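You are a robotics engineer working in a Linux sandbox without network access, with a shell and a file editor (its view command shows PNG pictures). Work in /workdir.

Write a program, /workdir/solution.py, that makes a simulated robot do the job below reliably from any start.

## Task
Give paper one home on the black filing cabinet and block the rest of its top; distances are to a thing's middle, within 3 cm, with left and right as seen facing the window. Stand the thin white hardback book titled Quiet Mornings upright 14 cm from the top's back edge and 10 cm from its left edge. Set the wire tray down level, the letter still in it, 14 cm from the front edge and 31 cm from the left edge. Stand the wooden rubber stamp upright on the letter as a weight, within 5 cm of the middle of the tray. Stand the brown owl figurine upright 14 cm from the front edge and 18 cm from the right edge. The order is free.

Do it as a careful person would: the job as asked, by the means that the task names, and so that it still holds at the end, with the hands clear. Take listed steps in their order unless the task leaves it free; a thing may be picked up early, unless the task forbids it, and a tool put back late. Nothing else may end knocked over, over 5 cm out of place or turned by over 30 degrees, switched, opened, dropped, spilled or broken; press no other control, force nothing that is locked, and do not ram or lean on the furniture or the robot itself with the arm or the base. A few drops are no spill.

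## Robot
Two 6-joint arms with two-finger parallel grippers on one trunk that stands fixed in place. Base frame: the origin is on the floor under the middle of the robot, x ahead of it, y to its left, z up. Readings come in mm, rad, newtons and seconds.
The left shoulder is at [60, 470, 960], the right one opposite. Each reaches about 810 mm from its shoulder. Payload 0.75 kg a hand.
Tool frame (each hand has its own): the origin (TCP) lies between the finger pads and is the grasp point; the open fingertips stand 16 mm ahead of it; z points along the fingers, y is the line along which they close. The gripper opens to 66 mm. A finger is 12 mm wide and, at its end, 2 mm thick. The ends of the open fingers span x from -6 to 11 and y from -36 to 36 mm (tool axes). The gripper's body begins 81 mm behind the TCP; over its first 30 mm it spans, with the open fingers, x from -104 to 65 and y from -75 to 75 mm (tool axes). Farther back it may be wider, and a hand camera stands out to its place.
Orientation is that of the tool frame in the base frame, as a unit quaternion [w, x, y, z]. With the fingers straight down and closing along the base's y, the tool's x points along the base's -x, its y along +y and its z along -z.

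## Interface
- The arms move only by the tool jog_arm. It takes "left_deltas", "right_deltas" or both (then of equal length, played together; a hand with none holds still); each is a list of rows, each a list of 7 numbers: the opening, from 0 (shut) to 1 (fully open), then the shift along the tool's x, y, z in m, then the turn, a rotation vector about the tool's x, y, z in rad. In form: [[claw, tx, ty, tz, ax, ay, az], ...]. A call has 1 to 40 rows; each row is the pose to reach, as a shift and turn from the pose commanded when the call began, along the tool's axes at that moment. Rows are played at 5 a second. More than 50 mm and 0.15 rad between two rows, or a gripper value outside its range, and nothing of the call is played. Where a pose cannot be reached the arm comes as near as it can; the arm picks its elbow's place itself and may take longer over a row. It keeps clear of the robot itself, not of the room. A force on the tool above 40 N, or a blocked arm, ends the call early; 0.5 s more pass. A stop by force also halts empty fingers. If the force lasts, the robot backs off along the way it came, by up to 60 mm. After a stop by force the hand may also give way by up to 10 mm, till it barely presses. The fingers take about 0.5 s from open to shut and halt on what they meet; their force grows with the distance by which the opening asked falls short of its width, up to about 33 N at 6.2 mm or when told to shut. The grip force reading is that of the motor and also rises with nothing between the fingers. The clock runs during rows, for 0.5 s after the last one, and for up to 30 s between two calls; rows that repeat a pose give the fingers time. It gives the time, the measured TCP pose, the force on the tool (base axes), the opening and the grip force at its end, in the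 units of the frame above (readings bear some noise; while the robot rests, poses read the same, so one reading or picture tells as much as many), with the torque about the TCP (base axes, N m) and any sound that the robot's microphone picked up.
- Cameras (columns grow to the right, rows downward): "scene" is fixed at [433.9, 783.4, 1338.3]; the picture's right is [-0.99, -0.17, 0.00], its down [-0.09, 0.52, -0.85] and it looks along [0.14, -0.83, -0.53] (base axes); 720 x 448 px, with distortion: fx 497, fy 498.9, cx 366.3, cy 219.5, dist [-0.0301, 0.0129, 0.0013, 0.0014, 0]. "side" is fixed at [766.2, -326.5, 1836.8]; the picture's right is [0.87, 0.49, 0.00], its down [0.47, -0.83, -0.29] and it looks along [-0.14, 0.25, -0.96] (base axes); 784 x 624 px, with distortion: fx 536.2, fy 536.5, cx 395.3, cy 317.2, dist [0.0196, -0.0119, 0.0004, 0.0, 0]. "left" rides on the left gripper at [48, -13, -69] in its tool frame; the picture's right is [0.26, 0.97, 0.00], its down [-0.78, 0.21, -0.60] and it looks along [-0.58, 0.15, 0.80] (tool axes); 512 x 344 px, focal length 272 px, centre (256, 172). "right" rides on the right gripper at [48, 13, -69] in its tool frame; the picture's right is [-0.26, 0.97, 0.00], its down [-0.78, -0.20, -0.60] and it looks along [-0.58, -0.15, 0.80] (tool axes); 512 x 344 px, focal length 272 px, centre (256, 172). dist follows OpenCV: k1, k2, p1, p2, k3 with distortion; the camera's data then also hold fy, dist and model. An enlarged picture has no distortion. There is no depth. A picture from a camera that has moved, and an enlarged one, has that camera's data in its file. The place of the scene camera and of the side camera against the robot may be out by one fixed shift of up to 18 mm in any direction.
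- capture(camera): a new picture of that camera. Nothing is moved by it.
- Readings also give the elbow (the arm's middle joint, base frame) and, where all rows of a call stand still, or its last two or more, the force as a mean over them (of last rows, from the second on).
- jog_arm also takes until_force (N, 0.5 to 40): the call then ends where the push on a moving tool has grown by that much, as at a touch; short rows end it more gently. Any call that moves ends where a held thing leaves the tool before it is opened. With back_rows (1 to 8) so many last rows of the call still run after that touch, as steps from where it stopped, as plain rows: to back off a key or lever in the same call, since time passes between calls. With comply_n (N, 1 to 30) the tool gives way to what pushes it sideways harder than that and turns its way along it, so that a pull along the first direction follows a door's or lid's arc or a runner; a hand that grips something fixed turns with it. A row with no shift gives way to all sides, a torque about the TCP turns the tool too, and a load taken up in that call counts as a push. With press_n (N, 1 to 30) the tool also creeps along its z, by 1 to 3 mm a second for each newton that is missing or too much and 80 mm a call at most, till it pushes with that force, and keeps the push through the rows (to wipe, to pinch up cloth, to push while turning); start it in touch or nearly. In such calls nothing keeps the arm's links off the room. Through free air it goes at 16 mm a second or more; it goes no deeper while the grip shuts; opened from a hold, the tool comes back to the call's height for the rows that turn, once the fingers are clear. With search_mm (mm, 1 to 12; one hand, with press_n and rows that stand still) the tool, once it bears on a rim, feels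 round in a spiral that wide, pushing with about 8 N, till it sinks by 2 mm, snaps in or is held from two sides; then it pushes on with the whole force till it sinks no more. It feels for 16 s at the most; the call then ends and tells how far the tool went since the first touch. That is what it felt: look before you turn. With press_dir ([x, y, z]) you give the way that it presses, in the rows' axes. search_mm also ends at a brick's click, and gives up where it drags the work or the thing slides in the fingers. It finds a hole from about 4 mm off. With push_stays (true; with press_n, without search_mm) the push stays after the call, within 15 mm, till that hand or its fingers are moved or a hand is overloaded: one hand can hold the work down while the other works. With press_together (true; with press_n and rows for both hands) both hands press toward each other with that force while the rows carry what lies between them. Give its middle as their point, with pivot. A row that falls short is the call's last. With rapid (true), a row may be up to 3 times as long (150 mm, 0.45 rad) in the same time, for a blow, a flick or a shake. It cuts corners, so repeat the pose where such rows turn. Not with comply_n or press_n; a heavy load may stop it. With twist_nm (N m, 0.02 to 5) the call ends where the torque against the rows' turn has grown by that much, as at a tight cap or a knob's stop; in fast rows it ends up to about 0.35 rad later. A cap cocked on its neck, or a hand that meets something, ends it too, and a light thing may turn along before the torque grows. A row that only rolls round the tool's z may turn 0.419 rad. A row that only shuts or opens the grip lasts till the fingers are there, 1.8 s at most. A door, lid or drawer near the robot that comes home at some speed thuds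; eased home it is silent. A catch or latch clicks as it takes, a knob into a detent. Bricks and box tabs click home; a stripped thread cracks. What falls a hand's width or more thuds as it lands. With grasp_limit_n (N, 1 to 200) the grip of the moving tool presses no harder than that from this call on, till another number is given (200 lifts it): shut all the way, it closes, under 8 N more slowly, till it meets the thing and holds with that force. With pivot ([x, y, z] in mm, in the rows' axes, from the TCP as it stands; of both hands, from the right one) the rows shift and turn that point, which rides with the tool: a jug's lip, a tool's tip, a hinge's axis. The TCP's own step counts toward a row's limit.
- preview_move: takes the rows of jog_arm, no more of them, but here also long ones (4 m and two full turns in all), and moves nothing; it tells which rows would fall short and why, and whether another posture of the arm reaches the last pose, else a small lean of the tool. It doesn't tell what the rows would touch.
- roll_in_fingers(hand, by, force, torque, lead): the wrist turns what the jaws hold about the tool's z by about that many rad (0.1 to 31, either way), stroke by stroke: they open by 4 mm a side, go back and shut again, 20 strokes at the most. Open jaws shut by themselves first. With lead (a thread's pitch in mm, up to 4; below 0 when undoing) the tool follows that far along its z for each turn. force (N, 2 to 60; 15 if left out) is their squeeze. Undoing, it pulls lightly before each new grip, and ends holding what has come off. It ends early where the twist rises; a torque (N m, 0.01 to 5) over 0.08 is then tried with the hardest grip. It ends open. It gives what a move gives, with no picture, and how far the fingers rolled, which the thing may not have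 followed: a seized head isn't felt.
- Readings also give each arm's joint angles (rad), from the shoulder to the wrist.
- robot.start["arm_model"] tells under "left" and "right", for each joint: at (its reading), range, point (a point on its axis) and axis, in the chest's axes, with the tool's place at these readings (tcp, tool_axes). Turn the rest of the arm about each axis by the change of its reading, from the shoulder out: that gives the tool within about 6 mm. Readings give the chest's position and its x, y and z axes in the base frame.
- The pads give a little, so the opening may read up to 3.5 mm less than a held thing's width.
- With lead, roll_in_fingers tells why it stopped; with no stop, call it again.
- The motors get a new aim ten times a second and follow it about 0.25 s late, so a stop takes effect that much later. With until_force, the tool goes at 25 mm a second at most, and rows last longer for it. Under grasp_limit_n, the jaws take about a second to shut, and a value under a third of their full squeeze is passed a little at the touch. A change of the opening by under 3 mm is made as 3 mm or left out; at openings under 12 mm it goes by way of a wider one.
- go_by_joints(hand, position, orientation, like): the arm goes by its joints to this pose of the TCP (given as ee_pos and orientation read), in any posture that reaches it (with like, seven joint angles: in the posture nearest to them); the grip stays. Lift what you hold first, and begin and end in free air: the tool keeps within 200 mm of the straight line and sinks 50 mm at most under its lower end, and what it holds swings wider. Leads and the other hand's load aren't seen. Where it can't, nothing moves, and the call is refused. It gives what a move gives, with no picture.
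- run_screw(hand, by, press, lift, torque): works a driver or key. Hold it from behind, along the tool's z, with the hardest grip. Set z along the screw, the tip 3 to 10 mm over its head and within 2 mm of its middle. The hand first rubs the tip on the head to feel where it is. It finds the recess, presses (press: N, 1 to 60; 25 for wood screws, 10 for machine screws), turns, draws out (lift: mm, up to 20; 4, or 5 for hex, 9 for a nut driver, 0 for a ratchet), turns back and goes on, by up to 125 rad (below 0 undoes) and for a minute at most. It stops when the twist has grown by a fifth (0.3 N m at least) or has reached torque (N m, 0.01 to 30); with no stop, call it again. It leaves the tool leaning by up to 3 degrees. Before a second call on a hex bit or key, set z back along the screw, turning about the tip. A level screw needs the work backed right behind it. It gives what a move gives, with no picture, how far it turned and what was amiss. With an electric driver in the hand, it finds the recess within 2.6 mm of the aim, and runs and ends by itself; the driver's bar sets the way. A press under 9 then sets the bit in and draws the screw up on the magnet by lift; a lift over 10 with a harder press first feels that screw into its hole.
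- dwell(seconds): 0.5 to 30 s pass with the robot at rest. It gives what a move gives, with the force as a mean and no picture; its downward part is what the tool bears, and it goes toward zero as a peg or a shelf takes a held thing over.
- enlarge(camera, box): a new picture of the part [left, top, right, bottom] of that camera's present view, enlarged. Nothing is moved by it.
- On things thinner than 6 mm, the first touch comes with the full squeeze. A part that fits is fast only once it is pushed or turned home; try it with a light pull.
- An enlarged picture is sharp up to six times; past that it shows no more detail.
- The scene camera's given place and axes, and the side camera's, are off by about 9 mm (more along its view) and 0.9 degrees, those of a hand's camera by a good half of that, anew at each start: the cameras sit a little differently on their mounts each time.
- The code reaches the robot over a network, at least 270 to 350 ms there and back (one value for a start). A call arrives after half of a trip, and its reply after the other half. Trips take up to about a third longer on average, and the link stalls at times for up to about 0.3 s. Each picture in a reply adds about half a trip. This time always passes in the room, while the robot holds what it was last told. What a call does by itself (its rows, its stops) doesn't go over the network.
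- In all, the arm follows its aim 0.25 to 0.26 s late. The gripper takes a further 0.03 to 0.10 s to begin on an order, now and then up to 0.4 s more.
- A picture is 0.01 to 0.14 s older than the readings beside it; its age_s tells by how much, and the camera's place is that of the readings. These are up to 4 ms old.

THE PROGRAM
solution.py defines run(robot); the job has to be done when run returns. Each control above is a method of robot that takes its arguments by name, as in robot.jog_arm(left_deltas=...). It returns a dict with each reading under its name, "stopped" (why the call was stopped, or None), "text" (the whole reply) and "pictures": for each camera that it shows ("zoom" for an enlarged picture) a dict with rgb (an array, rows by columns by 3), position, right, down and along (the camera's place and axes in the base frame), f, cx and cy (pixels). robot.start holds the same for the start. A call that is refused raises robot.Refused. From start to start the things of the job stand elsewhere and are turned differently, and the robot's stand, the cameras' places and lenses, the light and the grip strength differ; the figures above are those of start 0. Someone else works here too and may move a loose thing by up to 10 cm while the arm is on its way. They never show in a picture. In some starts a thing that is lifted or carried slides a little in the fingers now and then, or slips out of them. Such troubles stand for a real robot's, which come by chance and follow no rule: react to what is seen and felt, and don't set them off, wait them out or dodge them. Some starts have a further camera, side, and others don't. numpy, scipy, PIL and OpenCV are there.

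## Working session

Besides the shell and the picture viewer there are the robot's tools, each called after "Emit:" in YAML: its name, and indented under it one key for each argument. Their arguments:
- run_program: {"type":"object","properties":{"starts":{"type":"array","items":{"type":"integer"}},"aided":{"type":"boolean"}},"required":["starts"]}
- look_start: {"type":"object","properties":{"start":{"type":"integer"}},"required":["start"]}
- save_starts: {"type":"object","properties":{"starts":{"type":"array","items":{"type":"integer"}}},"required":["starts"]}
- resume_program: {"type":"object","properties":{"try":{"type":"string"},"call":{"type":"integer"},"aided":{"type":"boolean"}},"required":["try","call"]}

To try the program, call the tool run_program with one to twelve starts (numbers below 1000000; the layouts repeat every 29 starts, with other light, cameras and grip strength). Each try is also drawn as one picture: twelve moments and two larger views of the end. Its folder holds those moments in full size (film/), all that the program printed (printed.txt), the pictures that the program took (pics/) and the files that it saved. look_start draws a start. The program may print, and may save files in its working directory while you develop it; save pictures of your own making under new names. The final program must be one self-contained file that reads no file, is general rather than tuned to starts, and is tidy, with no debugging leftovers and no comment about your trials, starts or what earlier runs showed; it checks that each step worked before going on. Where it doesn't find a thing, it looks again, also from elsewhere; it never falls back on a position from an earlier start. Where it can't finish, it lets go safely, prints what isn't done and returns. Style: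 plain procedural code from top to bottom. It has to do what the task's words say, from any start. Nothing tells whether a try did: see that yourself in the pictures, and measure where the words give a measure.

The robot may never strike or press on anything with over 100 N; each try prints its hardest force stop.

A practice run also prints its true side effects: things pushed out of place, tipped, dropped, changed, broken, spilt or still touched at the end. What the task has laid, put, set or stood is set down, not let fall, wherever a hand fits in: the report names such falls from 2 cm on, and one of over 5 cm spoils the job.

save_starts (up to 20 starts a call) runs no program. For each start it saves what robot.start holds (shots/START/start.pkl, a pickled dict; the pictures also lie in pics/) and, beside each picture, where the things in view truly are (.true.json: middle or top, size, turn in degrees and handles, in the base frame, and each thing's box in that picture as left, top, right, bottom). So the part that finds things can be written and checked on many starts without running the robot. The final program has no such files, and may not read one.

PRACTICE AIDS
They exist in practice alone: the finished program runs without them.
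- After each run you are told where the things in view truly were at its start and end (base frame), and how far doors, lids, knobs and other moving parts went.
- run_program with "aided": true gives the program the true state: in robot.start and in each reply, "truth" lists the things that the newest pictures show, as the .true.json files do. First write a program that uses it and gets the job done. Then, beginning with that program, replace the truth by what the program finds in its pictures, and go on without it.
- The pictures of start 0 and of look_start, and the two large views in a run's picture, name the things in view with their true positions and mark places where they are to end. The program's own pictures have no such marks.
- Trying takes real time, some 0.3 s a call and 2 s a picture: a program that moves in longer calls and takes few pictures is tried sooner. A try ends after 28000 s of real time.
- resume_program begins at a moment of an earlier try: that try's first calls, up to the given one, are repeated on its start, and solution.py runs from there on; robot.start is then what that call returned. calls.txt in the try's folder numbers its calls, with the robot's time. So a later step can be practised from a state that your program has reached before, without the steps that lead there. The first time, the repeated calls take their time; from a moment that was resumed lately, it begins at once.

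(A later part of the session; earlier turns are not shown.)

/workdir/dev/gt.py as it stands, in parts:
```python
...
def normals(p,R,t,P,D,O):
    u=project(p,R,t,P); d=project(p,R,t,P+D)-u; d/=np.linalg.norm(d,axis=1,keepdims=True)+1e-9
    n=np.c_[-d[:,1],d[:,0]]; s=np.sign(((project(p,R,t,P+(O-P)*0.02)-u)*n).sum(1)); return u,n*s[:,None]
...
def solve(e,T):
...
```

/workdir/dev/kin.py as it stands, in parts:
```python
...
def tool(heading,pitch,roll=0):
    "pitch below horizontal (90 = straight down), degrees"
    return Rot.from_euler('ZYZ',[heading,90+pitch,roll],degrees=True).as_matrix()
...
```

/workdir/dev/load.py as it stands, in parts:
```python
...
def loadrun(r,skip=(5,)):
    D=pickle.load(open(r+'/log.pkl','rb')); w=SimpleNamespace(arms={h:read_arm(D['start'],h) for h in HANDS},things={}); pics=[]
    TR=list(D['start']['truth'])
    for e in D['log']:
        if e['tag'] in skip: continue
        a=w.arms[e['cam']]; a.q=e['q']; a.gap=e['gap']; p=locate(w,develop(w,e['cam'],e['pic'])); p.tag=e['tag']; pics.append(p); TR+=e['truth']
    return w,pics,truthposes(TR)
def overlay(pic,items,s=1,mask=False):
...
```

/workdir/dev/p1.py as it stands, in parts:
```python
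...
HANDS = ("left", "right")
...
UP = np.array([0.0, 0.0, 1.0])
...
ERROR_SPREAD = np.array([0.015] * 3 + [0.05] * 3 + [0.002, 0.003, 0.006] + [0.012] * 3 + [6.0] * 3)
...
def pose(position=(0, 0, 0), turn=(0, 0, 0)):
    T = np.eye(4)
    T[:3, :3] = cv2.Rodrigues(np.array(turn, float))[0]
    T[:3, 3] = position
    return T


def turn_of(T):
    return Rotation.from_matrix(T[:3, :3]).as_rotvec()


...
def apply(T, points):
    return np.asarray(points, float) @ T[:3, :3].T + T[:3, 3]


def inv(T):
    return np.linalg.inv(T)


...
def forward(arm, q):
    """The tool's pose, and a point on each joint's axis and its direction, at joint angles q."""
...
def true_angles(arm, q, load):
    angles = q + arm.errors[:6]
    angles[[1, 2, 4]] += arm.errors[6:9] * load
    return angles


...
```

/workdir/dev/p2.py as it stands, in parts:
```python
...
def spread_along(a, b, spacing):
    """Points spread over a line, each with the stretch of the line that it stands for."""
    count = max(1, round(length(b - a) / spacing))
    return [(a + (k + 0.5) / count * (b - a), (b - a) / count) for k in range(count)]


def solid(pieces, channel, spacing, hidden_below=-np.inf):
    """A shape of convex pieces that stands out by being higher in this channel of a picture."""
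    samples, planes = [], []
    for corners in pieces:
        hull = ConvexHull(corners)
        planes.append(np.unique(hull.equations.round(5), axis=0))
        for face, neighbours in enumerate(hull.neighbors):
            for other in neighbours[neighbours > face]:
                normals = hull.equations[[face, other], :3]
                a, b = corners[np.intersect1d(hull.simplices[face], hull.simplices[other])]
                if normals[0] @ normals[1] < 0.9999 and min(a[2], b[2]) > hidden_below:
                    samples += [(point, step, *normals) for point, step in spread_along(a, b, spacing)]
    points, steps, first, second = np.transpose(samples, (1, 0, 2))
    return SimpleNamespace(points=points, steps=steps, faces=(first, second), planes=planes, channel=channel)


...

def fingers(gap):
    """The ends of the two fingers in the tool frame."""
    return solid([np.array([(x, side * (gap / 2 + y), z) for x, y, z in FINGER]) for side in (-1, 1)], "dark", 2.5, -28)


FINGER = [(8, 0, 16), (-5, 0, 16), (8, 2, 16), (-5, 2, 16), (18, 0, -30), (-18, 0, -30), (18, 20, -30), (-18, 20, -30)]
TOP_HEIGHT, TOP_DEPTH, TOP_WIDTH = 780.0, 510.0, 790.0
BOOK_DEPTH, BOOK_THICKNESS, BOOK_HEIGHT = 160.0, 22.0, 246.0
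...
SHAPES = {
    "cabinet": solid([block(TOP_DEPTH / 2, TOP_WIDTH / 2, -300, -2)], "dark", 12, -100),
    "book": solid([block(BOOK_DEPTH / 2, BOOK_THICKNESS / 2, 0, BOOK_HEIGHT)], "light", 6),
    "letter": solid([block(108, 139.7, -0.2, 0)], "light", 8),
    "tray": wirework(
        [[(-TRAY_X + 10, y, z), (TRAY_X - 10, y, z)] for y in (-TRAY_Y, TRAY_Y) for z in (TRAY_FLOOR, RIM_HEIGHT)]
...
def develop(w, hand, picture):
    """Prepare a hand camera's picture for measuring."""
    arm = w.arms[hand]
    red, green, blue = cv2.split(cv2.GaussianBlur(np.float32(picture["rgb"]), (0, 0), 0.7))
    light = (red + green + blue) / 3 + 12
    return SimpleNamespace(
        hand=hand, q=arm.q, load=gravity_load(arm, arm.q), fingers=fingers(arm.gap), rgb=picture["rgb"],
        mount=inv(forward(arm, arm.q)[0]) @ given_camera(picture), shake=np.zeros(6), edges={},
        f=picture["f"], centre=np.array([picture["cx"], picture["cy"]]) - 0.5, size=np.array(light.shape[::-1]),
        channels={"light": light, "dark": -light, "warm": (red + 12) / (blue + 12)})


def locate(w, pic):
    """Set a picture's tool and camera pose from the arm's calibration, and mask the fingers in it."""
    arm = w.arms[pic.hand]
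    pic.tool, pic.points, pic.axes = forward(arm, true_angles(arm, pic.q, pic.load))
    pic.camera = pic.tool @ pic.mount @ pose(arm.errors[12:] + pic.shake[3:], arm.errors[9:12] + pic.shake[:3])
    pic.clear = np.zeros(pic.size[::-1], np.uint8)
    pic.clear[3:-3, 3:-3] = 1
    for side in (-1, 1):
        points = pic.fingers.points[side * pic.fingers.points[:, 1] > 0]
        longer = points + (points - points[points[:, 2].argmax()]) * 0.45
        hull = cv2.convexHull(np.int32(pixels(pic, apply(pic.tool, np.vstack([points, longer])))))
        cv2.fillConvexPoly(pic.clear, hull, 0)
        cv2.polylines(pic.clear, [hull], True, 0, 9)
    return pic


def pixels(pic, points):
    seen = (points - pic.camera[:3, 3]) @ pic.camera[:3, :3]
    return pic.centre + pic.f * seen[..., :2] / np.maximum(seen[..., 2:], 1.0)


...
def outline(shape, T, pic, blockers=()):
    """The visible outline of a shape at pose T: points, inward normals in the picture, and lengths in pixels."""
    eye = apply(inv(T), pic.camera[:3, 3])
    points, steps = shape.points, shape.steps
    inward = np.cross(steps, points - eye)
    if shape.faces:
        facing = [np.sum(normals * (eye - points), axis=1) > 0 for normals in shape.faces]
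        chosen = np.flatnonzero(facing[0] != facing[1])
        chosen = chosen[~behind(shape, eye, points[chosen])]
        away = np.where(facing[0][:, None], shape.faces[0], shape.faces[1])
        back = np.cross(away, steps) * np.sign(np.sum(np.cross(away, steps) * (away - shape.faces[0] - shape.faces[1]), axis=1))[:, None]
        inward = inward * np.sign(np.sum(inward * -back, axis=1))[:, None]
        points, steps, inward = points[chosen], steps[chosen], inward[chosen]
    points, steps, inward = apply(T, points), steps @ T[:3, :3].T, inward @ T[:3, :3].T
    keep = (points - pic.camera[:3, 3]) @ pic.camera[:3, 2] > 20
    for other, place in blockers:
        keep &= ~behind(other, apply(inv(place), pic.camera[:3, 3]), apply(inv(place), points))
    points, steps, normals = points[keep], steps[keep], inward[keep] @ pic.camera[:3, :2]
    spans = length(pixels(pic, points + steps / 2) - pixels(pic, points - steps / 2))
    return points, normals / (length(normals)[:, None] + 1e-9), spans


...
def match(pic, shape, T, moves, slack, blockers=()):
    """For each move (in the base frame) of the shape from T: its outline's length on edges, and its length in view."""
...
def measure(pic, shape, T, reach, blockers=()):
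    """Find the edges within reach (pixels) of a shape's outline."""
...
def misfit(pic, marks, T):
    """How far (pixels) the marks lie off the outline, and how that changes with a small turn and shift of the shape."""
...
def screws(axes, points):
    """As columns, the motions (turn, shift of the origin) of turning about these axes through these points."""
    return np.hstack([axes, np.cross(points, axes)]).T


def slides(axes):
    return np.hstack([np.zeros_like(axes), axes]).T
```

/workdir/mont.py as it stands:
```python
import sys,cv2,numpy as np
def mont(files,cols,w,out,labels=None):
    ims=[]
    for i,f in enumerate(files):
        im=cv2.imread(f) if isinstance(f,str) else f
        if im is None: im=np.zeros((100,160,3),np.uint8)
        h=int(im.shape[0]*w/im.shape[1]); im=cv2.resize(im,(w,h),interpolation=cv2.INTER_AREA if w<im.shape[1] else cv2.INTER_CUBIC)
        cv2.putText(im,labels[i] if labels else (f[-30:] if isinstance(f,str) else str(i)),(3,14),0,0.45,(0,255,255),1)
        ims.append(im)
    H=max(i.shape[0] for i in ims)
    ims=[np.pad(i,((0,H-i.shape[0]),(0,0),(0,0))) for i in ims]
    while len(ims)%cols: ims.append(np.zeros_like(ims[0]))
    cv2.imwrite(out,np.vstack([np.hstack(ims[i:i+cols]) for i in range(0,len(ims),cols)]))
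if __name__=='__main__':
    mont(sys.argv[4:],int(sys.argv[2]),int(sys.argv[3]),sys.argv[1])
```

View /workdir/view/a.png

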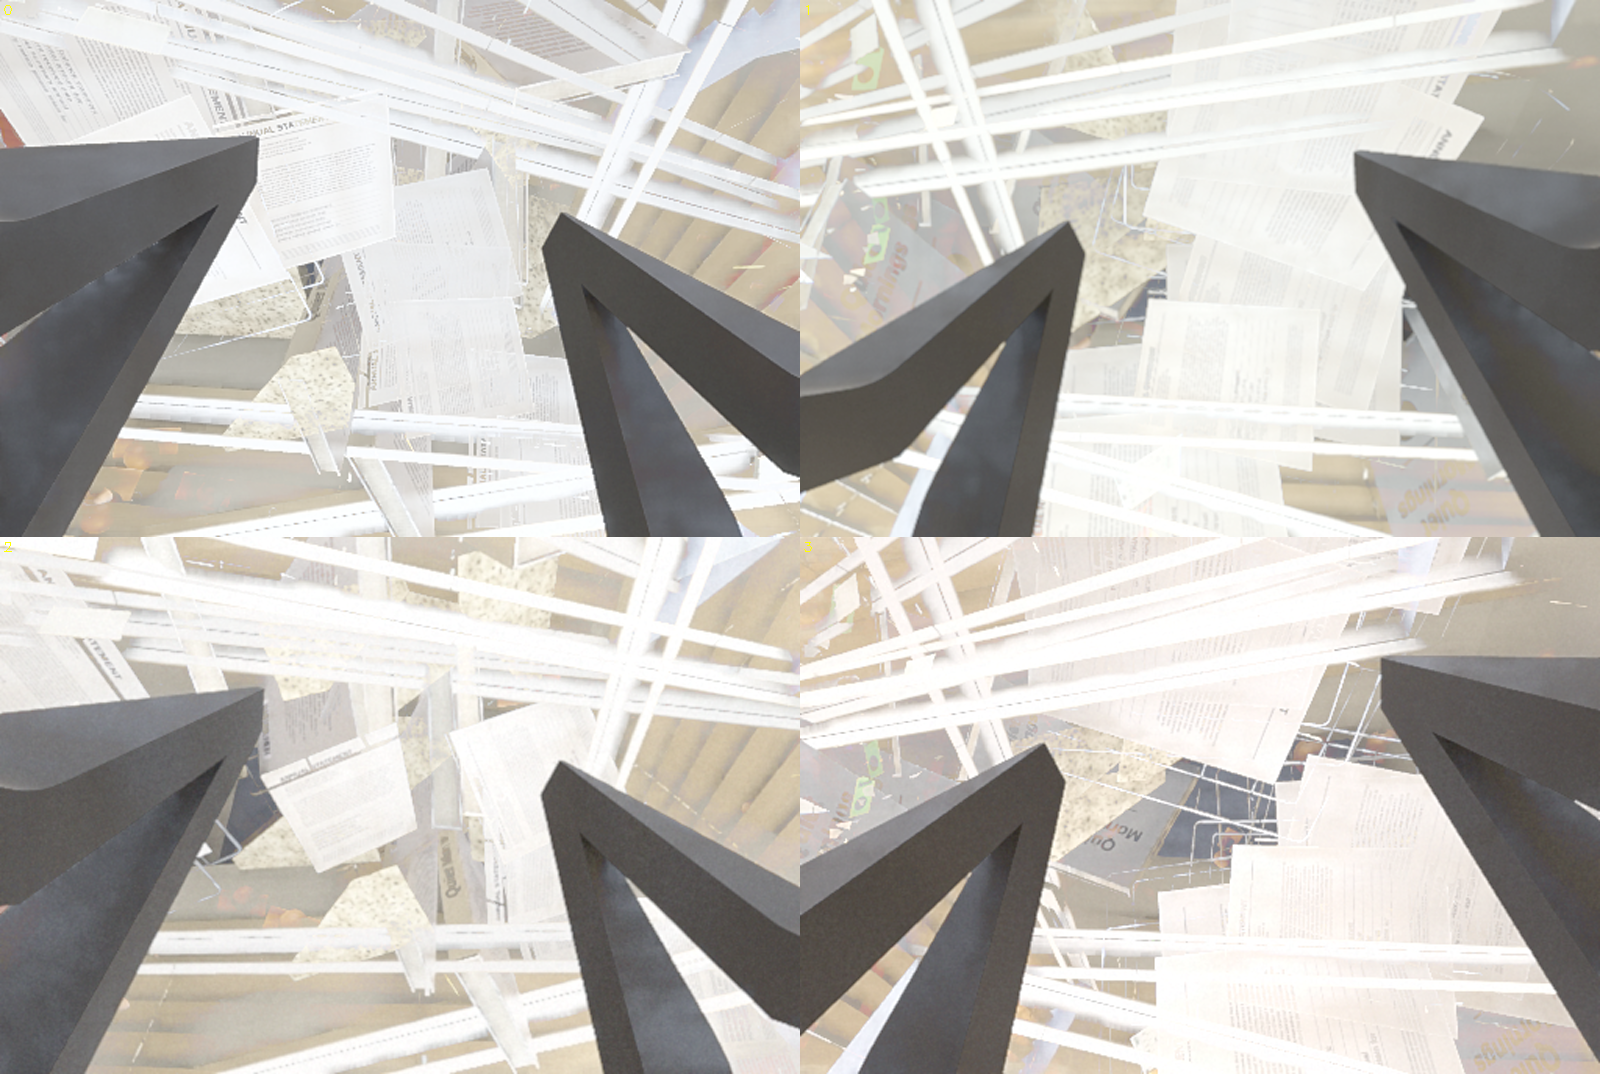

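```bash
cd /workdir/dev; python - <<'E'
s=open('p2.py').read()
s=s.replace('''                if normals[0] @ normals[1] < 0.9999 and min(a[2], b[2]) > hidden_below:
                    samples += [(point, step, *normals) for point, step in spread_along(a, b, spacing)]''','''                if normals[0] @ normals[1] < 0.9999:
                    samples += [(point, step, *normals) for point, step in spread_along(a, b, spacing) if point[2] > lowest]''')
s=s.replace('hidden_below=-np.inf','lowest=-np.inf')
s=s.replace('''        away = np.where(facing[0][:, None], shape.faces[0], shape.faces[1])
        back = np.cross(away, steps) * np.sign(np.sum(np.cross(away, steps) * (away - shape.faces[0] - shape.faces[1]), axis=1))[:, None]
        inward = inward * np.sign(np.sum(inward * -back, axis=1))[:, None]
''','''        inward *= -np.sign(np.sum(inward * sum(shape.faces), axis=1, keepdims=True))
''')
old=s[s.index('def fingers(gap)'):s.index('TOP_HEIGHT, TOP_DEPTH')]
s=s.replace(old,'''def finger_corners(gap):
    """The corners of the two fingers in the tool frame."""
    return [np.array([(x, side * (gap / 2 + y), z) for x, y, z in FINGER]) for side in (-1, 1)]


FINGER = [(8, 0, 16), (-4, 0, 16), (8, 2, 16), (-4, 2, 16), (20, 0, -50), (-20, 0, -50), (20, 30, -50), (-20, 30, -50)]
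''')
old=s[s.index('def locate(w, pic)'):s.index('def pixels(')]
s=s.replace(old,'''def locate(w, pic):
    """Set a picture's tool and camera pose from the arm's calibration, and mask the fingers in it."""
    arm = w.arms[pic.hand]
    tool, pic.points, pic.axes = forward(arm, true_angles(arm, pic.q, pic.load))
    pic.tool = tool @ pose(pic.shake[3:], pic.shake[:3])
    pic.camera = pic.tool @ pic.mount @ pose(arm.errors[12:], arm.errors[9:12])
    pic.clear = np.zeros(pic.size[::-1], np.uint8)
    pic.clear[3:-3, 3:-3] = 1
    for corners in pic.fingers:
        hull = cv2.convexHull(np.int32(pixels(pic, apply(pic.tool, corners))))
        cv2.fillConvexPoly(pic.clear, hull, 0)
        cv2.polylines(pic.clear, [hull], True, 0, 11)
    return pic


''')
s=s.replace('fingers=fingers(arm.gap)','fingers=finger_corners(arm.gap)')
open('p2.py','w').write(s)
E
cat > p3.py <<'E'


# ---------------------------------------------------------------- fitting the shapes to the pictures

SHAKE_SPREAD = np.array([0.003] * 3 + [1.2] * 3)  # what the calibration leaves unexplained in one picture


def freedoms(name, T):
    """As columns, the ways in which a thing at rest can lie differently."""
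    shifts = slides(np.eye(3)[:3 if name == "letter" else 2])
    return shifts if name == "owl" else np.hstack([shifts, screws(UP[None], T[None, :3, 3])])


def error_motions(pic):
    """As columns, how the camera moves with each of the arm's errors."""
    joints, axes = screws(pic.axes, pic.points), pic.camera[:3, :3].T
    return np.hstack([joints, joints[:, [1, 2, 4]] * pic.load, screws(axes, pic.camera[None, :3, 3]), slides(axes)])


def moved(T, motion):
    """The pose T after a small motion (turn, shift of the origin)."""
    return pose(T[:3, 3] + motion[3:] + np.cross(motion[:3], T[:3, 3]), turn_of(pose(turn=motion[:3]) @ T))


def blockers_of(w, name):
    return [(SHAPES[other], T) for other, T in w.things.items() if other not in (name, "cabinet", "letter")]


def fit(w, pics, free, reaches, silhouettes=()):
    """Adjust the free things' poses till their outlines lie on the edges; with silhouettes, the arms' errors too."""
    columns, count = {}, 0
    sizes = [(name, freedoms(name, w.things[name]).shape[1]) for name in free] + [(k, 6) for k in range(len(pics))]
    for key, size in sizes + [(pic.hand, len(ERROR_SPREAD)) for pic in silhouettes]:
        columns[key], count = np.arange(count, count + size), count + size
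    for reach in reaches:
        normal, gradient = np.zeros((count, count)), np.zeros(count)

        def add(keys, slopes, misses, weights):
            index = np.concatenate([columns[key] for key in keys])
            normal[np.ix_(index, index)] += slopes.T @ (slopes * weights[:, None])
            gradient[index] += slopes.T @ (misses * weights)

        def add_outline(pic, shape, T, blockers, motions):
            marks = measure(pic, shape, T, reach, blockers)
            misses, slopes = misfit(pic, marks, T)
            weights = marks.weights / (1 + (misses / (0.3 * reach)) ** 2) / (0.5 + 0.15 * reach) ** 2
            add(motions, slopes @ np.hstack(list(motions.values())), misses, weights)

        for k, pic in enumerate(pics):
            axes = pic.tool[:3, :3].T
            camera = {k: -np.hstack([screws(axes, pic.tool[None, :3, 3]), slides(axes)])}
            if silhouettes:
                camera[pic.hand] = -error_motions(pic)
            for name, T in w.things.items():
                own = {name: freedoms(name, T)} if name in free else {}
                add_outline(pic, SHAPES[name], T, blockers_of(w, name), camera | own)
            add([k], np.eye(6), pic.shake, SHAKE_SPREAD ** -2)
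        for pic in silhouettes:
            on_mount = np.arange(len(ERROR_SPREAD)) >= 9
            if pic.shape: add_outline(pic, pic.shape, pic.tool, (), {pic.hand: -error_motions(pic) * on_mount})
            add([pic.hand], np.eye(len(ERROR_SPREAD)), w.arms[pic.hand].errors, ERROR_SPREAD ** -2)
        for name in free:
            slopes = freedoms(name, w.things[name])
            add([name], np.eye(slopes.shape[1]), np.zeros(slopes.shape[1]), np.where(slopes[2] > 0, 0.2, 20.0) ** -2)
        step = -np.linalg.solve(normal, gradient)
        for name in free:
            w.things[name] = moved(w.things[name], freedoms(name, w.things[name]) @ step[columns[name]])
        for pic in silhouettes:
            w.arms[pic.hand].errors += step[columns[pic.hand]]
        for k, pic in enumerate(pics):
            pic.shake += step[columns[k]]
        for pic in [*pics, *silhouettes]:
            locate(w, pic)


def grid(*axes):
    return np.stack(np.meshgrid(*axes, indexing="ij"), axis=-1).reshape(-1, len(axes))


def steps_to(limit, step):
    return np.arange(-int(limit / step), int(limit / step) + 1) * step


def poses(positions, turns):
    """Many poses at once."""
    T = np.tile(np.eye(4), (max(len(positions), len(turns)), 1, 1))
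    T[:, :3, :3], T[:, :3, 3] = Rotation.from_rotvec(turns).as_matrix(), positions
    return T
E
cat > t2.py <<'E'
from load import *
import copy
OUT={}
for r in (0,2,3,8,10,11,13,14,16,17,26,28):
    t0=time.time(); w,pics,T=loadrun(f'../runs/007_start{r}'); w.things=dict(T); sil=[]
    for h in HANDS:
        hp=[p for p in pics if p.hand==h]; s=copy.copy(hp[0]); s.shape=None; s.shake=np.zeros(6); sil.append(s); a=w.arms[h]
        # wrist offsets by search with true things
        G=grid(*[steps_to(0.15,0.015)]*3); sc=0
        for p in hp:
            M=np.eye(4)[None]
            for j in (3,4,5):
                R=poses(np.zeros((1,3)),G[:,j-3,None]*p.axes[j]); R[:,:3,3]=p.points[j]-R[:,:3,:3]@p.points[j]; M=M@R
            M=np.linalg.inv(M)
            for n in ('cabinet','letter','book'): sc=sc+match(p,SHAPES[n],T[n],M,9)[0]
        a.errors[3:6]=G[sc.argmax()]
        for p in hp: locate(w,p)
    fit(w,pics,[],(14,12,10,8,6,5,4,3,3,2,2),sil)
    for h in HANDS: print(r,h,np.degrees(w.arms[h].errors[:12]).round(1),w.arms[h].errors[12:].round(1),'shake',np.std([p.shake*[57,57,57,1,1,1] for p in pics if p.hand==h],axis=0))
    OUT[r]={h:w.arms[h].errors for h in HANDS}
    if r==2: mont([overlay(p,[(SHAPES[n],T[n]) for n in T],mask=True) for p in pics[6:12]],3,600,'../view/a.png')
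print(time.time()-t0)
pickle.dump(OUT,open('cal_true.pkl','wb'))
E
python t2.py
```

```text
0 left [ 1.2 -0.   0.1 -2.7 -0.4 -3.4 -0.  -0.  -0.2  0.1 -0.8 -0.4] [ 2.5 -0.6  3.5] shake [0.06 0.06 0.08 0.74 0.69 0.85]
0 right [ 0.3 -1.   0.9 -1.  -0.3 -1.6  0.  -0.   0.   0.7 -0.2 -0.2] [-0.5 -9.3  0.9] shake [0.06 0.03 0.08 0.5  0.59 0.83]
2 left [-1.3 -0.6 -0.   3.1  1.   3.   0.1 -0.   0.1  0.4 -0.1 -0.2] [-2.3  1.6  2.6] shake [0.05 0.08 0.1  0.59 0.35 0.53]
2 right [ 0.4  0.   0.2 -1.7  1.5 -0.1  0.  -0.1  0.2 -0.3 -0.4 -0.3] [-1.1 -1.8 -0.3] shake [0.07 0.06 0.07 0.71 0.65 0.88]
3 left [ 1.   0.6 -0.9 -2.4  0.6  1.6  0.   0.1 -0.  -0.4  0.  -0.1] [2.1 1.3 5.2] shake [0.1  0.03 0.15 0.98 0.86 0.63]
3 right [-0.7 -2.1  1.7  1.8 -0.9  1.4  0.  -0.   0.1 -0.  -0.2 -0.1] [ 6.6 -0.5 -1.6] shake [0.04 0.04 0.14 0.59 0.89 1.1 ]
8 left [ 0.2 -0.5  0.   0.2 -0.3  1.   0.   0.1 -0.  -0.2  0.1  0.1] [-8.   2.5 -1.9] shake [0.04 0.04 0.12 0.33 0.46 0.51]
8 right [ 0.5 -0.6  0.9 -1.7  0.4 -2.3 -0.  -0.   0.1 -0.2 -0.  -0.2] [ 2.4  0.5 -0.9] shake [0.06 0.02 0.07 0.6  0.49 0.84]
10 left [-0.4  0.2  0.1  0.7  1.1 -1.6  0.  -0.1 -0.1 -0.3 -0.4 -0.2] [ 0.2  4.  -5.7] shake [0.05 0.04 0.13 0.6  0.44 0.86]
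10 right [-1.4 -0.8  0.7  2.8  1.  -2.5  0.  -0.1  0.1  0.4  0.3  0.1] [-2.1  2.   6. ] shake [0.06 0.05 0.07 0.52 0.64 0.7 ]
11 left [-0.  -0.5 -0.2  0.5 -0.1 -2.9  0.   0.  -0.1  0.4 -0.2  0.1] [-2.3 -0.6 -0.4] shake [0.05 0.03 0.05 0.5  0.32 0.51]
11 right [ 0.5  0.6  0.1 -2.4  1.8  2.3 -0.  -0.1  0.1 -0.2 -0.3 -0.1] [-1.5  1.3 12.4] shake [0.09 0.07 0.06 0.65 0.27 0.56]
13 left [-0.3  0.8 -0.9  1.1  1.1 -0.5  0.  -0.1 -0.1  0.  -0.2 -0.1] [ 0.3 -4.9 -6.4] shake [0.07 0.06 0.13 0.7  0.78 0.51]
13 right [-1.2 -2.2  2.2  3.3 -1.7 -1.3  0.1 -0.   0.1 -0.1  0.2  0. ] [3.5 3.7 4. ] shake [0.06 0.08 0.12 0.49 1.02 1.14]
14 left [-0.9 -0.   0.5  3.3 -0.3 -1.  -0.  -0.1 -0.3  0.  -0.3 -0.2] [ 3.9 -3.  -2.7] shake [0.08 0.07 0.13 1.08 0.64 1.2 ]
14 right [-1.  -1.7  1.5  2.6 -0.9  0.3  0.1 -0.1  0.1 -0.2 -0.1 -0.1] [ 3.   0.4 13.4] shake [0.07 0.07 0.1  0.49 0.7  0.96]
16 left [-0.2  1.1 -1.2 -0.5  2.7  3.   0.  -0.1  0.  -0.   0.2 -0.1] [-1.5 -5.1 -2.8] shake [0.06 0.08 0.1  0.51 0.5  0.77]
16 right [-1.7  0.2  0.5  3.3  2.  -3.   0.  -0.2  0.1  0.2 -0.6 -0.7] [ 3.7  0.4 -1.8] shake [0.14 0.11 0.06 0.56 0.78 0.67]
17 left [ 1.5 -0.1 -0.1 -2.4 -0.3  2.9 -0.   0.  -0.2 -0.2 -0.4 -0.5] [-1.2  2.3  6.1] shake [0.12 0.09 0.1  0.92 0.94 0.87]
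17 right [ 0.7  0.4  0.2 -2.9  1.6  0.4 -0.  -0.1  0.   0.1 -0.3 -0.1] [-3.7 -3.   0.7] shake [0.04 0.06 0.04 0.63 0.32 0.63]
26 left [-0.5  0.3 -1.1  1.9  0.7 -2.2  0.1 -0.  -0.2  0.   0.2  0.3] [ 2.4 -2.6 -5.1] shake [0.06 0.07 0.12 0.49 0.49 0.66]
26 right [ 0.9 -0.8  1.  -2.4 -0.7 -1.2 -0.1  0.  -0.   0.3 -0.1 -0.3] [ 7.3 -3.4 -0.9] shake [0.07 0.05 0.11 0.6  0.75 0.77]
28 left [-1.7 -0.2  0.2  3.9  0.6 -0.8  0.  -0.1 -0.1 -0.1 -0.3 -0.2] [ 3.2 -1.8 -6.2] shake [0.06 0.06 0.11 0.46 0.32 0.55]
28 right [-0.1 -0.9  1.1 -0.1 -0.2 -4.8 -0.  -0.   0.   0.   0.3 -0.1] [ -1.2  -3.7 -11.3] shake [0.04 0.02 0.07 0.5  0.44 0.75]
2.7927393913269043
```

View /workdir/view/a.png

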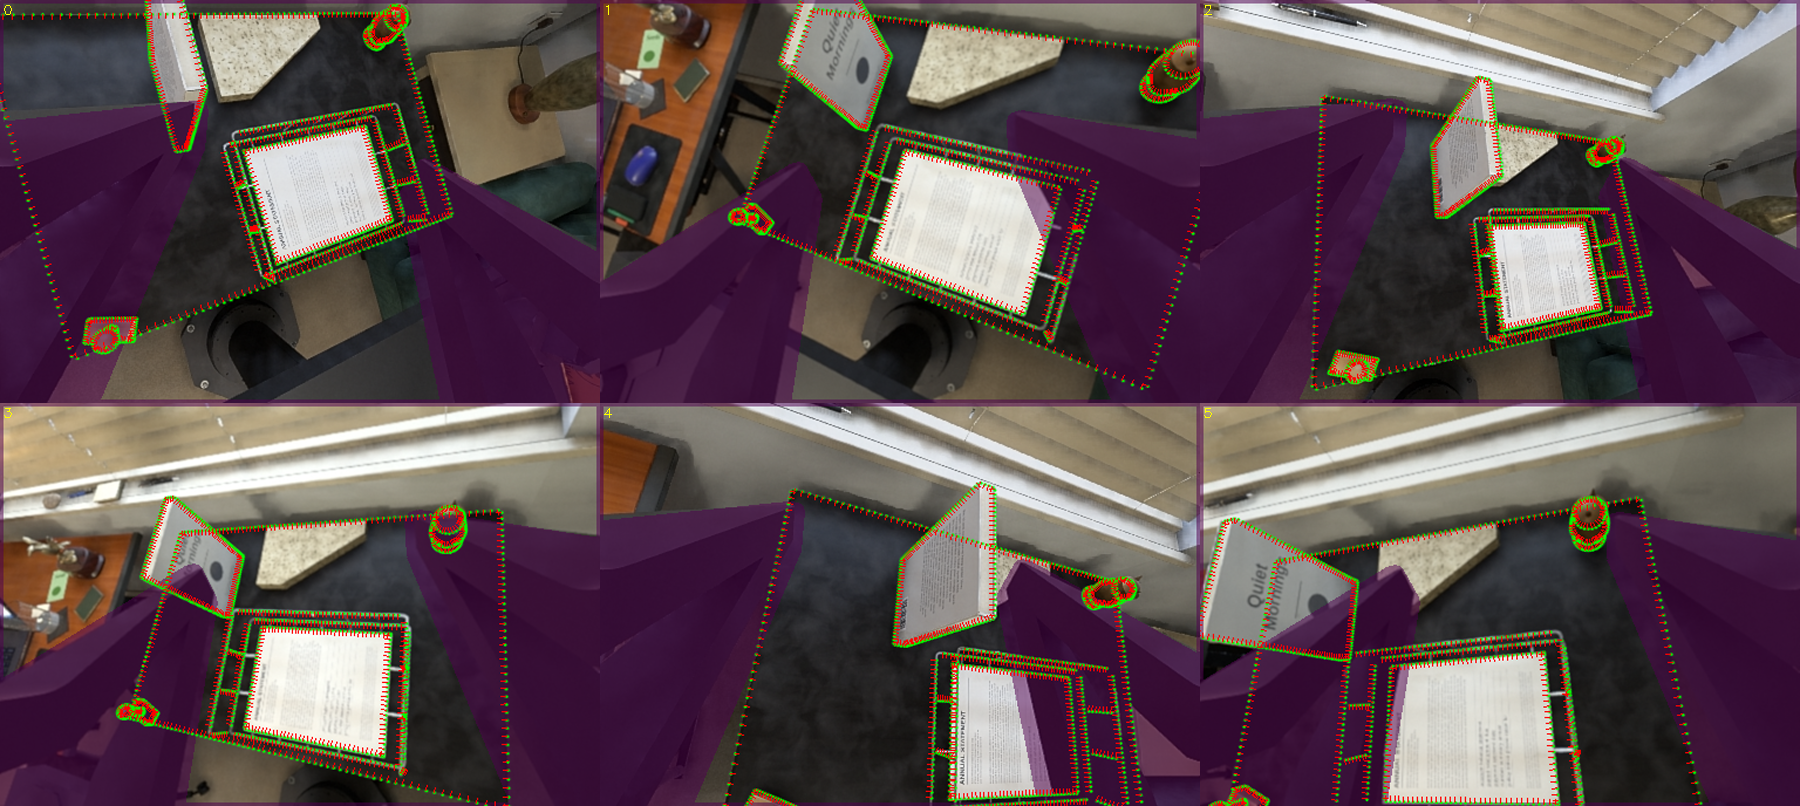

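```bash
cd /workdir/dev; cat > t3.py <<'E'
from load import *
from scipy.optimize import least_squares
CAL=pickle.load(open('cal_true.pkl','rb')); S=[]
def line(P):
    v=cv2.fitLine(np.float32(P),cv2.DIST_HUBER,0,.01,.01).ravel(); return v
for r in CAL:
    w,pics,T=loadrun(f'../runs/007_start{r}',skip=())
    for h in HANDS:
        hp=[p for p in pics if p.hand==h]; m=np.max([p.channels['light'] for p in hp],axis=0)
        S.append(dict(r=r,h=h,m=m,mount=hp[0].mount,f=hp[0].f,c=hp[0].centre,e=CAL[r][h],gap=w.arms[h].gap))
pickle.dump(S,open('sil.pkl','wb'))
print([(round(s['f'],1),s['c'].tolist(),s['gap']) for s in S][:6]); print([s['mount'][:3,3].round(1).tolist() for s in S][:6])
E
python t3.py; cat > t4.py <<'E'
from load import *
from scipy.optimize import least_squares
S=pickle.load(open('sil.pkl','rb'))
def corners(g):
    x1,x2,zt,yt,xa,xb,ya,xa2,xb2,y0=g
    return [(x1,y0,zt),(x2,y0,zt),(x1,y0+yt,zt),(x2,y0+yt,zt),(xa,y0,-30),(xb,y0,-30),(xa2,ya,-30),(xb2,ya,-30)]
def mk(s,d):
    p=SimpleNamespace(f=s['f'],centre=s['c'],channels={'dark':-s['m']},clear=np.ones((344,512),np.uint8),edges={}); p.clear[:3]=0;p.clear[-3:]=0;p.clear[:,:3]=0;p.clear[:,-3:]=0
    p.camera=s['mount']@pose(d,s['e'][9:12]); return p
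def shape(g):
    global FINGER
    FINGER=corners(g); return solid(finger_corners(66.1),'dark',1.5,-25)
g=np.array([7,-4,16,2,12,-14,20,12,-14,0.]); D=np.array([s['e'][12:] for s in S]); D0=D.copy()
def polys(g,s,d):
    p=mk(s,d); out=[]
    for side in(-1,1):
        c=np.array([(x,side*(33.05+y),z) for x,y,z in corners(g)]); out.append(ConvexHull(pixels(p,c)).equations)
    return out
for reach in(24,16,10,6,4,3,2):
    sh=shape(g); M=[measure(mk(s,d),sh,np.eye(4),reach) for s,d in zip(S,D)]
    def f(x):
        g=x[:10]; D=x[10:].reshape(-1,3); R=[]
        for s,d,m in zip(S,D,M):
            R.append(np.min([(m.spots@E[:,:2].T+E[:,2]).max(1) for E in polys(g,s,d)],axis=0)*m.weights)
        return np.r_[np.concatenate(R),((D-D0)/2*.3).ravel(),(g-[7,-4,16,2,12,-14,20,12,-14,0])/[10,10,1,1,10,10,10,10,10,1]]
    s_=least_squares(f,np.r_[g,D.ravel()],loss='cauchy',f_scale=reach/4,max_nfev=12); g=s_.x[:10]; D=s_.x[10:].reshape(-1,3)
    print(reach,g,np.median(np.abs(s_.fun)).round(3),np.mean(D-D0,0),np.std(D-D0,0))
print((D-D0).T); print(D.mean(0),D.std(0))
ims=[]
for s,d in list(zip(S,D))[:4]:
    p=mk(s,d); p.rgb=np.uint8(np.dstack([255*((s['m']-12)/255)**.6]*3)); ims.append(overlay(p,[(shape(g),np.eye(4))],2))
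mont(ims,2,900,'../view/a.png')
E
python t4.py
```

```text
[(272.5, [255.5, 171.5], 66.1), (272.5, [255.5, 171.5], 66.1), (272.5, [255.5, 171.5], 66.0), (272.5, [255.5, 171.5], 66.0), (272.5, [255.5, 171.5], 65.9), (272.5, [255.5, 171.5], 65.9)]
[[47.3, -13.1, -69.7], [48.2, 13.7, -69.5], [46.9, -11.2, -68.9], [48.4, 12.1, -69.8], [48.8, -12.4, -69.3], [47.3, 12.0, -69.6]]
24 [  8.81  -1.66  15.22   0.1   12.    -9.58  18.97  18.12 -25.27   0.26] 0.385 [-0.75  1.3  -1.11] [1.63 1.19 2.77]
16 [  8.55  -1.77  16.11   0.75  12.    -9.78  19.79  18.16 -14.     0.14] 0.356 [-0.75  0.59  0.19] [1.58 1.22 2.76]
10 [  8.55  -1.72  16.11   0.55  12.    -9.87  19.92  18.15 -14.     0.13] 0.332 [-0.75  0.59  0.22] [1.57 1.21 2.74]
6 [  8.28  -1.61  16.4    1.62  12.    -9.06  21.49  17.7  -13.72  -0.16] 0.185 [-0.85  0.44  0.36] [1.58 1.28 3.28]
4 [  8.31  -1.02  16.15   1.83  12.   -12.99  21.72  17.55 -14.    -0.23] 0.149 [-0.83  0.57 -0.  ] [1.61 1.32 3.51]
3 [  8.3   -1.06  16.13   1.99  12.   -15.23  21.9   17.53 -14.    -0.27] 0.115 [-0.79  0.5   0.03] [1.57 1.32 3.42]
2 [  8.22  -1.32  16.1    2.27  12.   -15.93  22.49  17.31 -14.    -0.3 ] 0.075 [-0.75  0.44  0.12] [1.53 1.31 3.35]
[[ 1.95 -1.64 -0.34 -0.22 -0.08 -2.26 -0.15 -0.57  1.44 -2.    0.32 -0.48 -0.33 -0.93 -0.26 -3.59 -1.36 -3.18 -2.23 -0.15 -0.37 -2.38  3.1  -2.19]
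 [-0.86 -0.01 -0.59  1.36  0.08  2.41  0.49 -0.36  0.53  0.95  1.   -0.78 -1.97 -1.02  1.35  0.36  1.5   2.32  2.11  0.22 -2.12 -0.09  3.22  0.44]
 [ 0.04 -1.53  0.46 -0.93  3.94 -1.82  1.53  0.01  2.67 -4.48  3.31  0.1   6.36 -0.93  3.93 -5.51  3.65 -4.67  1.07 -5.65  6.53 -1.94 -1.61 -1.59]]
[-0.09 -0.41  0.42] [3.46 3.44 5.48]
```

View /workdir/view/a.png

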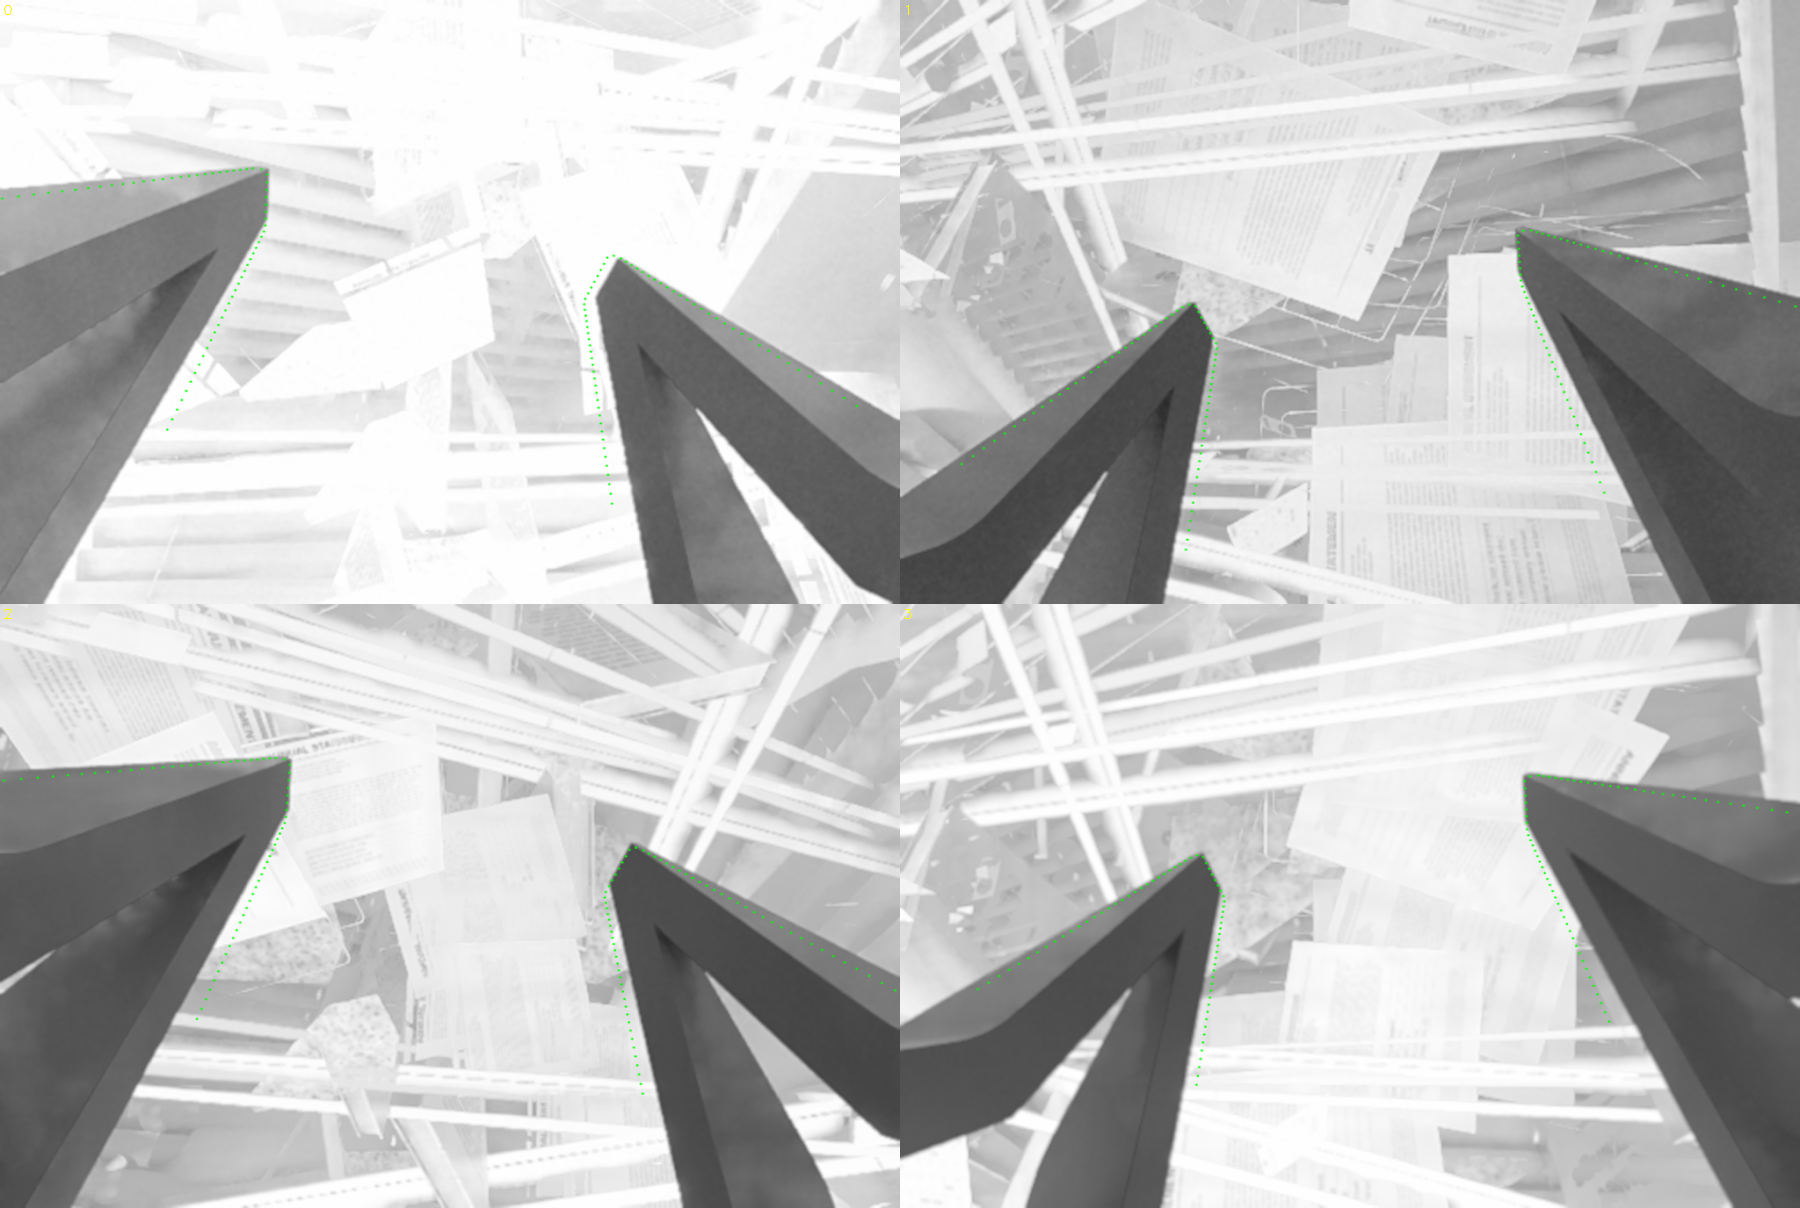

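```bash
cd /workdir/dev; sed -i 's/for reach in(24,16,10,6,4,3,2):/for reach in(16,16,12,10,8,6,4,3,2):/; s/g=np.array(\[7,-4,16,2,12,-14,20,12,-14,0.\])/g=np.array([8.2,-1.5,16,2,14,-20,22,18,-14,0.])/; s/max_nfev=12/max_nfev=25,x_scale=1.0,diff_step=None/' t4.py; sed -i 's/-\[7,-4,16,2,12,-14,20,12,-14,0\]/-[8,-2,16,2,14,-20,22,18,-14,0]/' t4.py; python t4.py
```

```text
16 [  9.08  -1.05  16.77   0.21  14.    -9.6   19.86  18.53 -12.46  -0.26] 0.339 [-0.78 -0.21  1.36] [1.6  1.18 2.66]
16 [  8.13  -2.42  15.21   0.48  14.   -10.24  19.42  17.63  -0.16   0.45] 0.375 [-0.74  1.64 -1.05] [1.52 1.23 2.78]
12 [  8.6   -1.74  16.13   0.79  14.    -9.78  20.08  18.15 -14.     0.14] 0.341 [-0.74  0.52  0.18] [1.56 1.21 2.75]
10 [  8.58  -1.7   16.12   0.68  14.    -9.89  20.    18.2  -14.     0.16] 0.329 [-0.74  0.5   0.2 ] [1.57 1.21 2.73]
8 [  8.38  -1.68  16.11   1.46  14.    -9.68  20.75  17.97 -14.     0.1 ] 0.28 [-0.74  0.46  0.18] [1.49 1.23 2.7 ]
6 [  8.36  -1.47  16.11   1.81  14.    -9.97  22.14  17.51 -14.    -0.01] 0.208 [-0.79  0.41  0.17] [1.43 1.32 2.92]
4 [  8.34  -0.9   16.13   1.93  14.   -14.72  22.68  17.24 -14.    -0.16] 0.153 [-0.73  0.41  0.19] [1.47 1.43 2.95]
3 [  8.21  -1.17  16.12   2.24  14.   -14.8   22.89  17.15 -14.    -0.24] 0.118 [-0.7   0.41  0.19] [1.47 1.47 3.05]
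2 [  8.13  -1.4   16.11   2.27  14.   -15.51  23.25  16.98 -14.    -0.28] 0.073 [-0.67  0.39  0.36] [1.42 1.43 2.96]
[[ 1.79 -1.63 -0.35 -0.23 -0.15 -2.16 -0.25 -1.21  1.38 -1.98  0.31 -0.45 -0.41 -0.9  -0.27 -1.89 -1.4  -3.11 -2.29  0.78 -0.42 -2.12  3.01 -2.15]
 [-0.95 -0.01 -0.51  1.42  0.11  2.54  0.64  0.33  0.69  1.    1.13 -0.68 -1.95 -0.91  1.4  -1.77  1.57  2.41  2.24 -1.25 -2.06  0.13  3.22  0.54]
 [ 0.47 -1.53  0.46 -0.83  4.   -2.01  1.43 -2.19  2.47 -4.47  3.19  0.05  6.2  -0.97  3.9  -0.79  3.62 -4.74  1.03 -1.16  6.4  -2.7  -1.41 -1.77]]
[-0.01 -0.46  0.65] [3.43 3.52 5.8 ]
```

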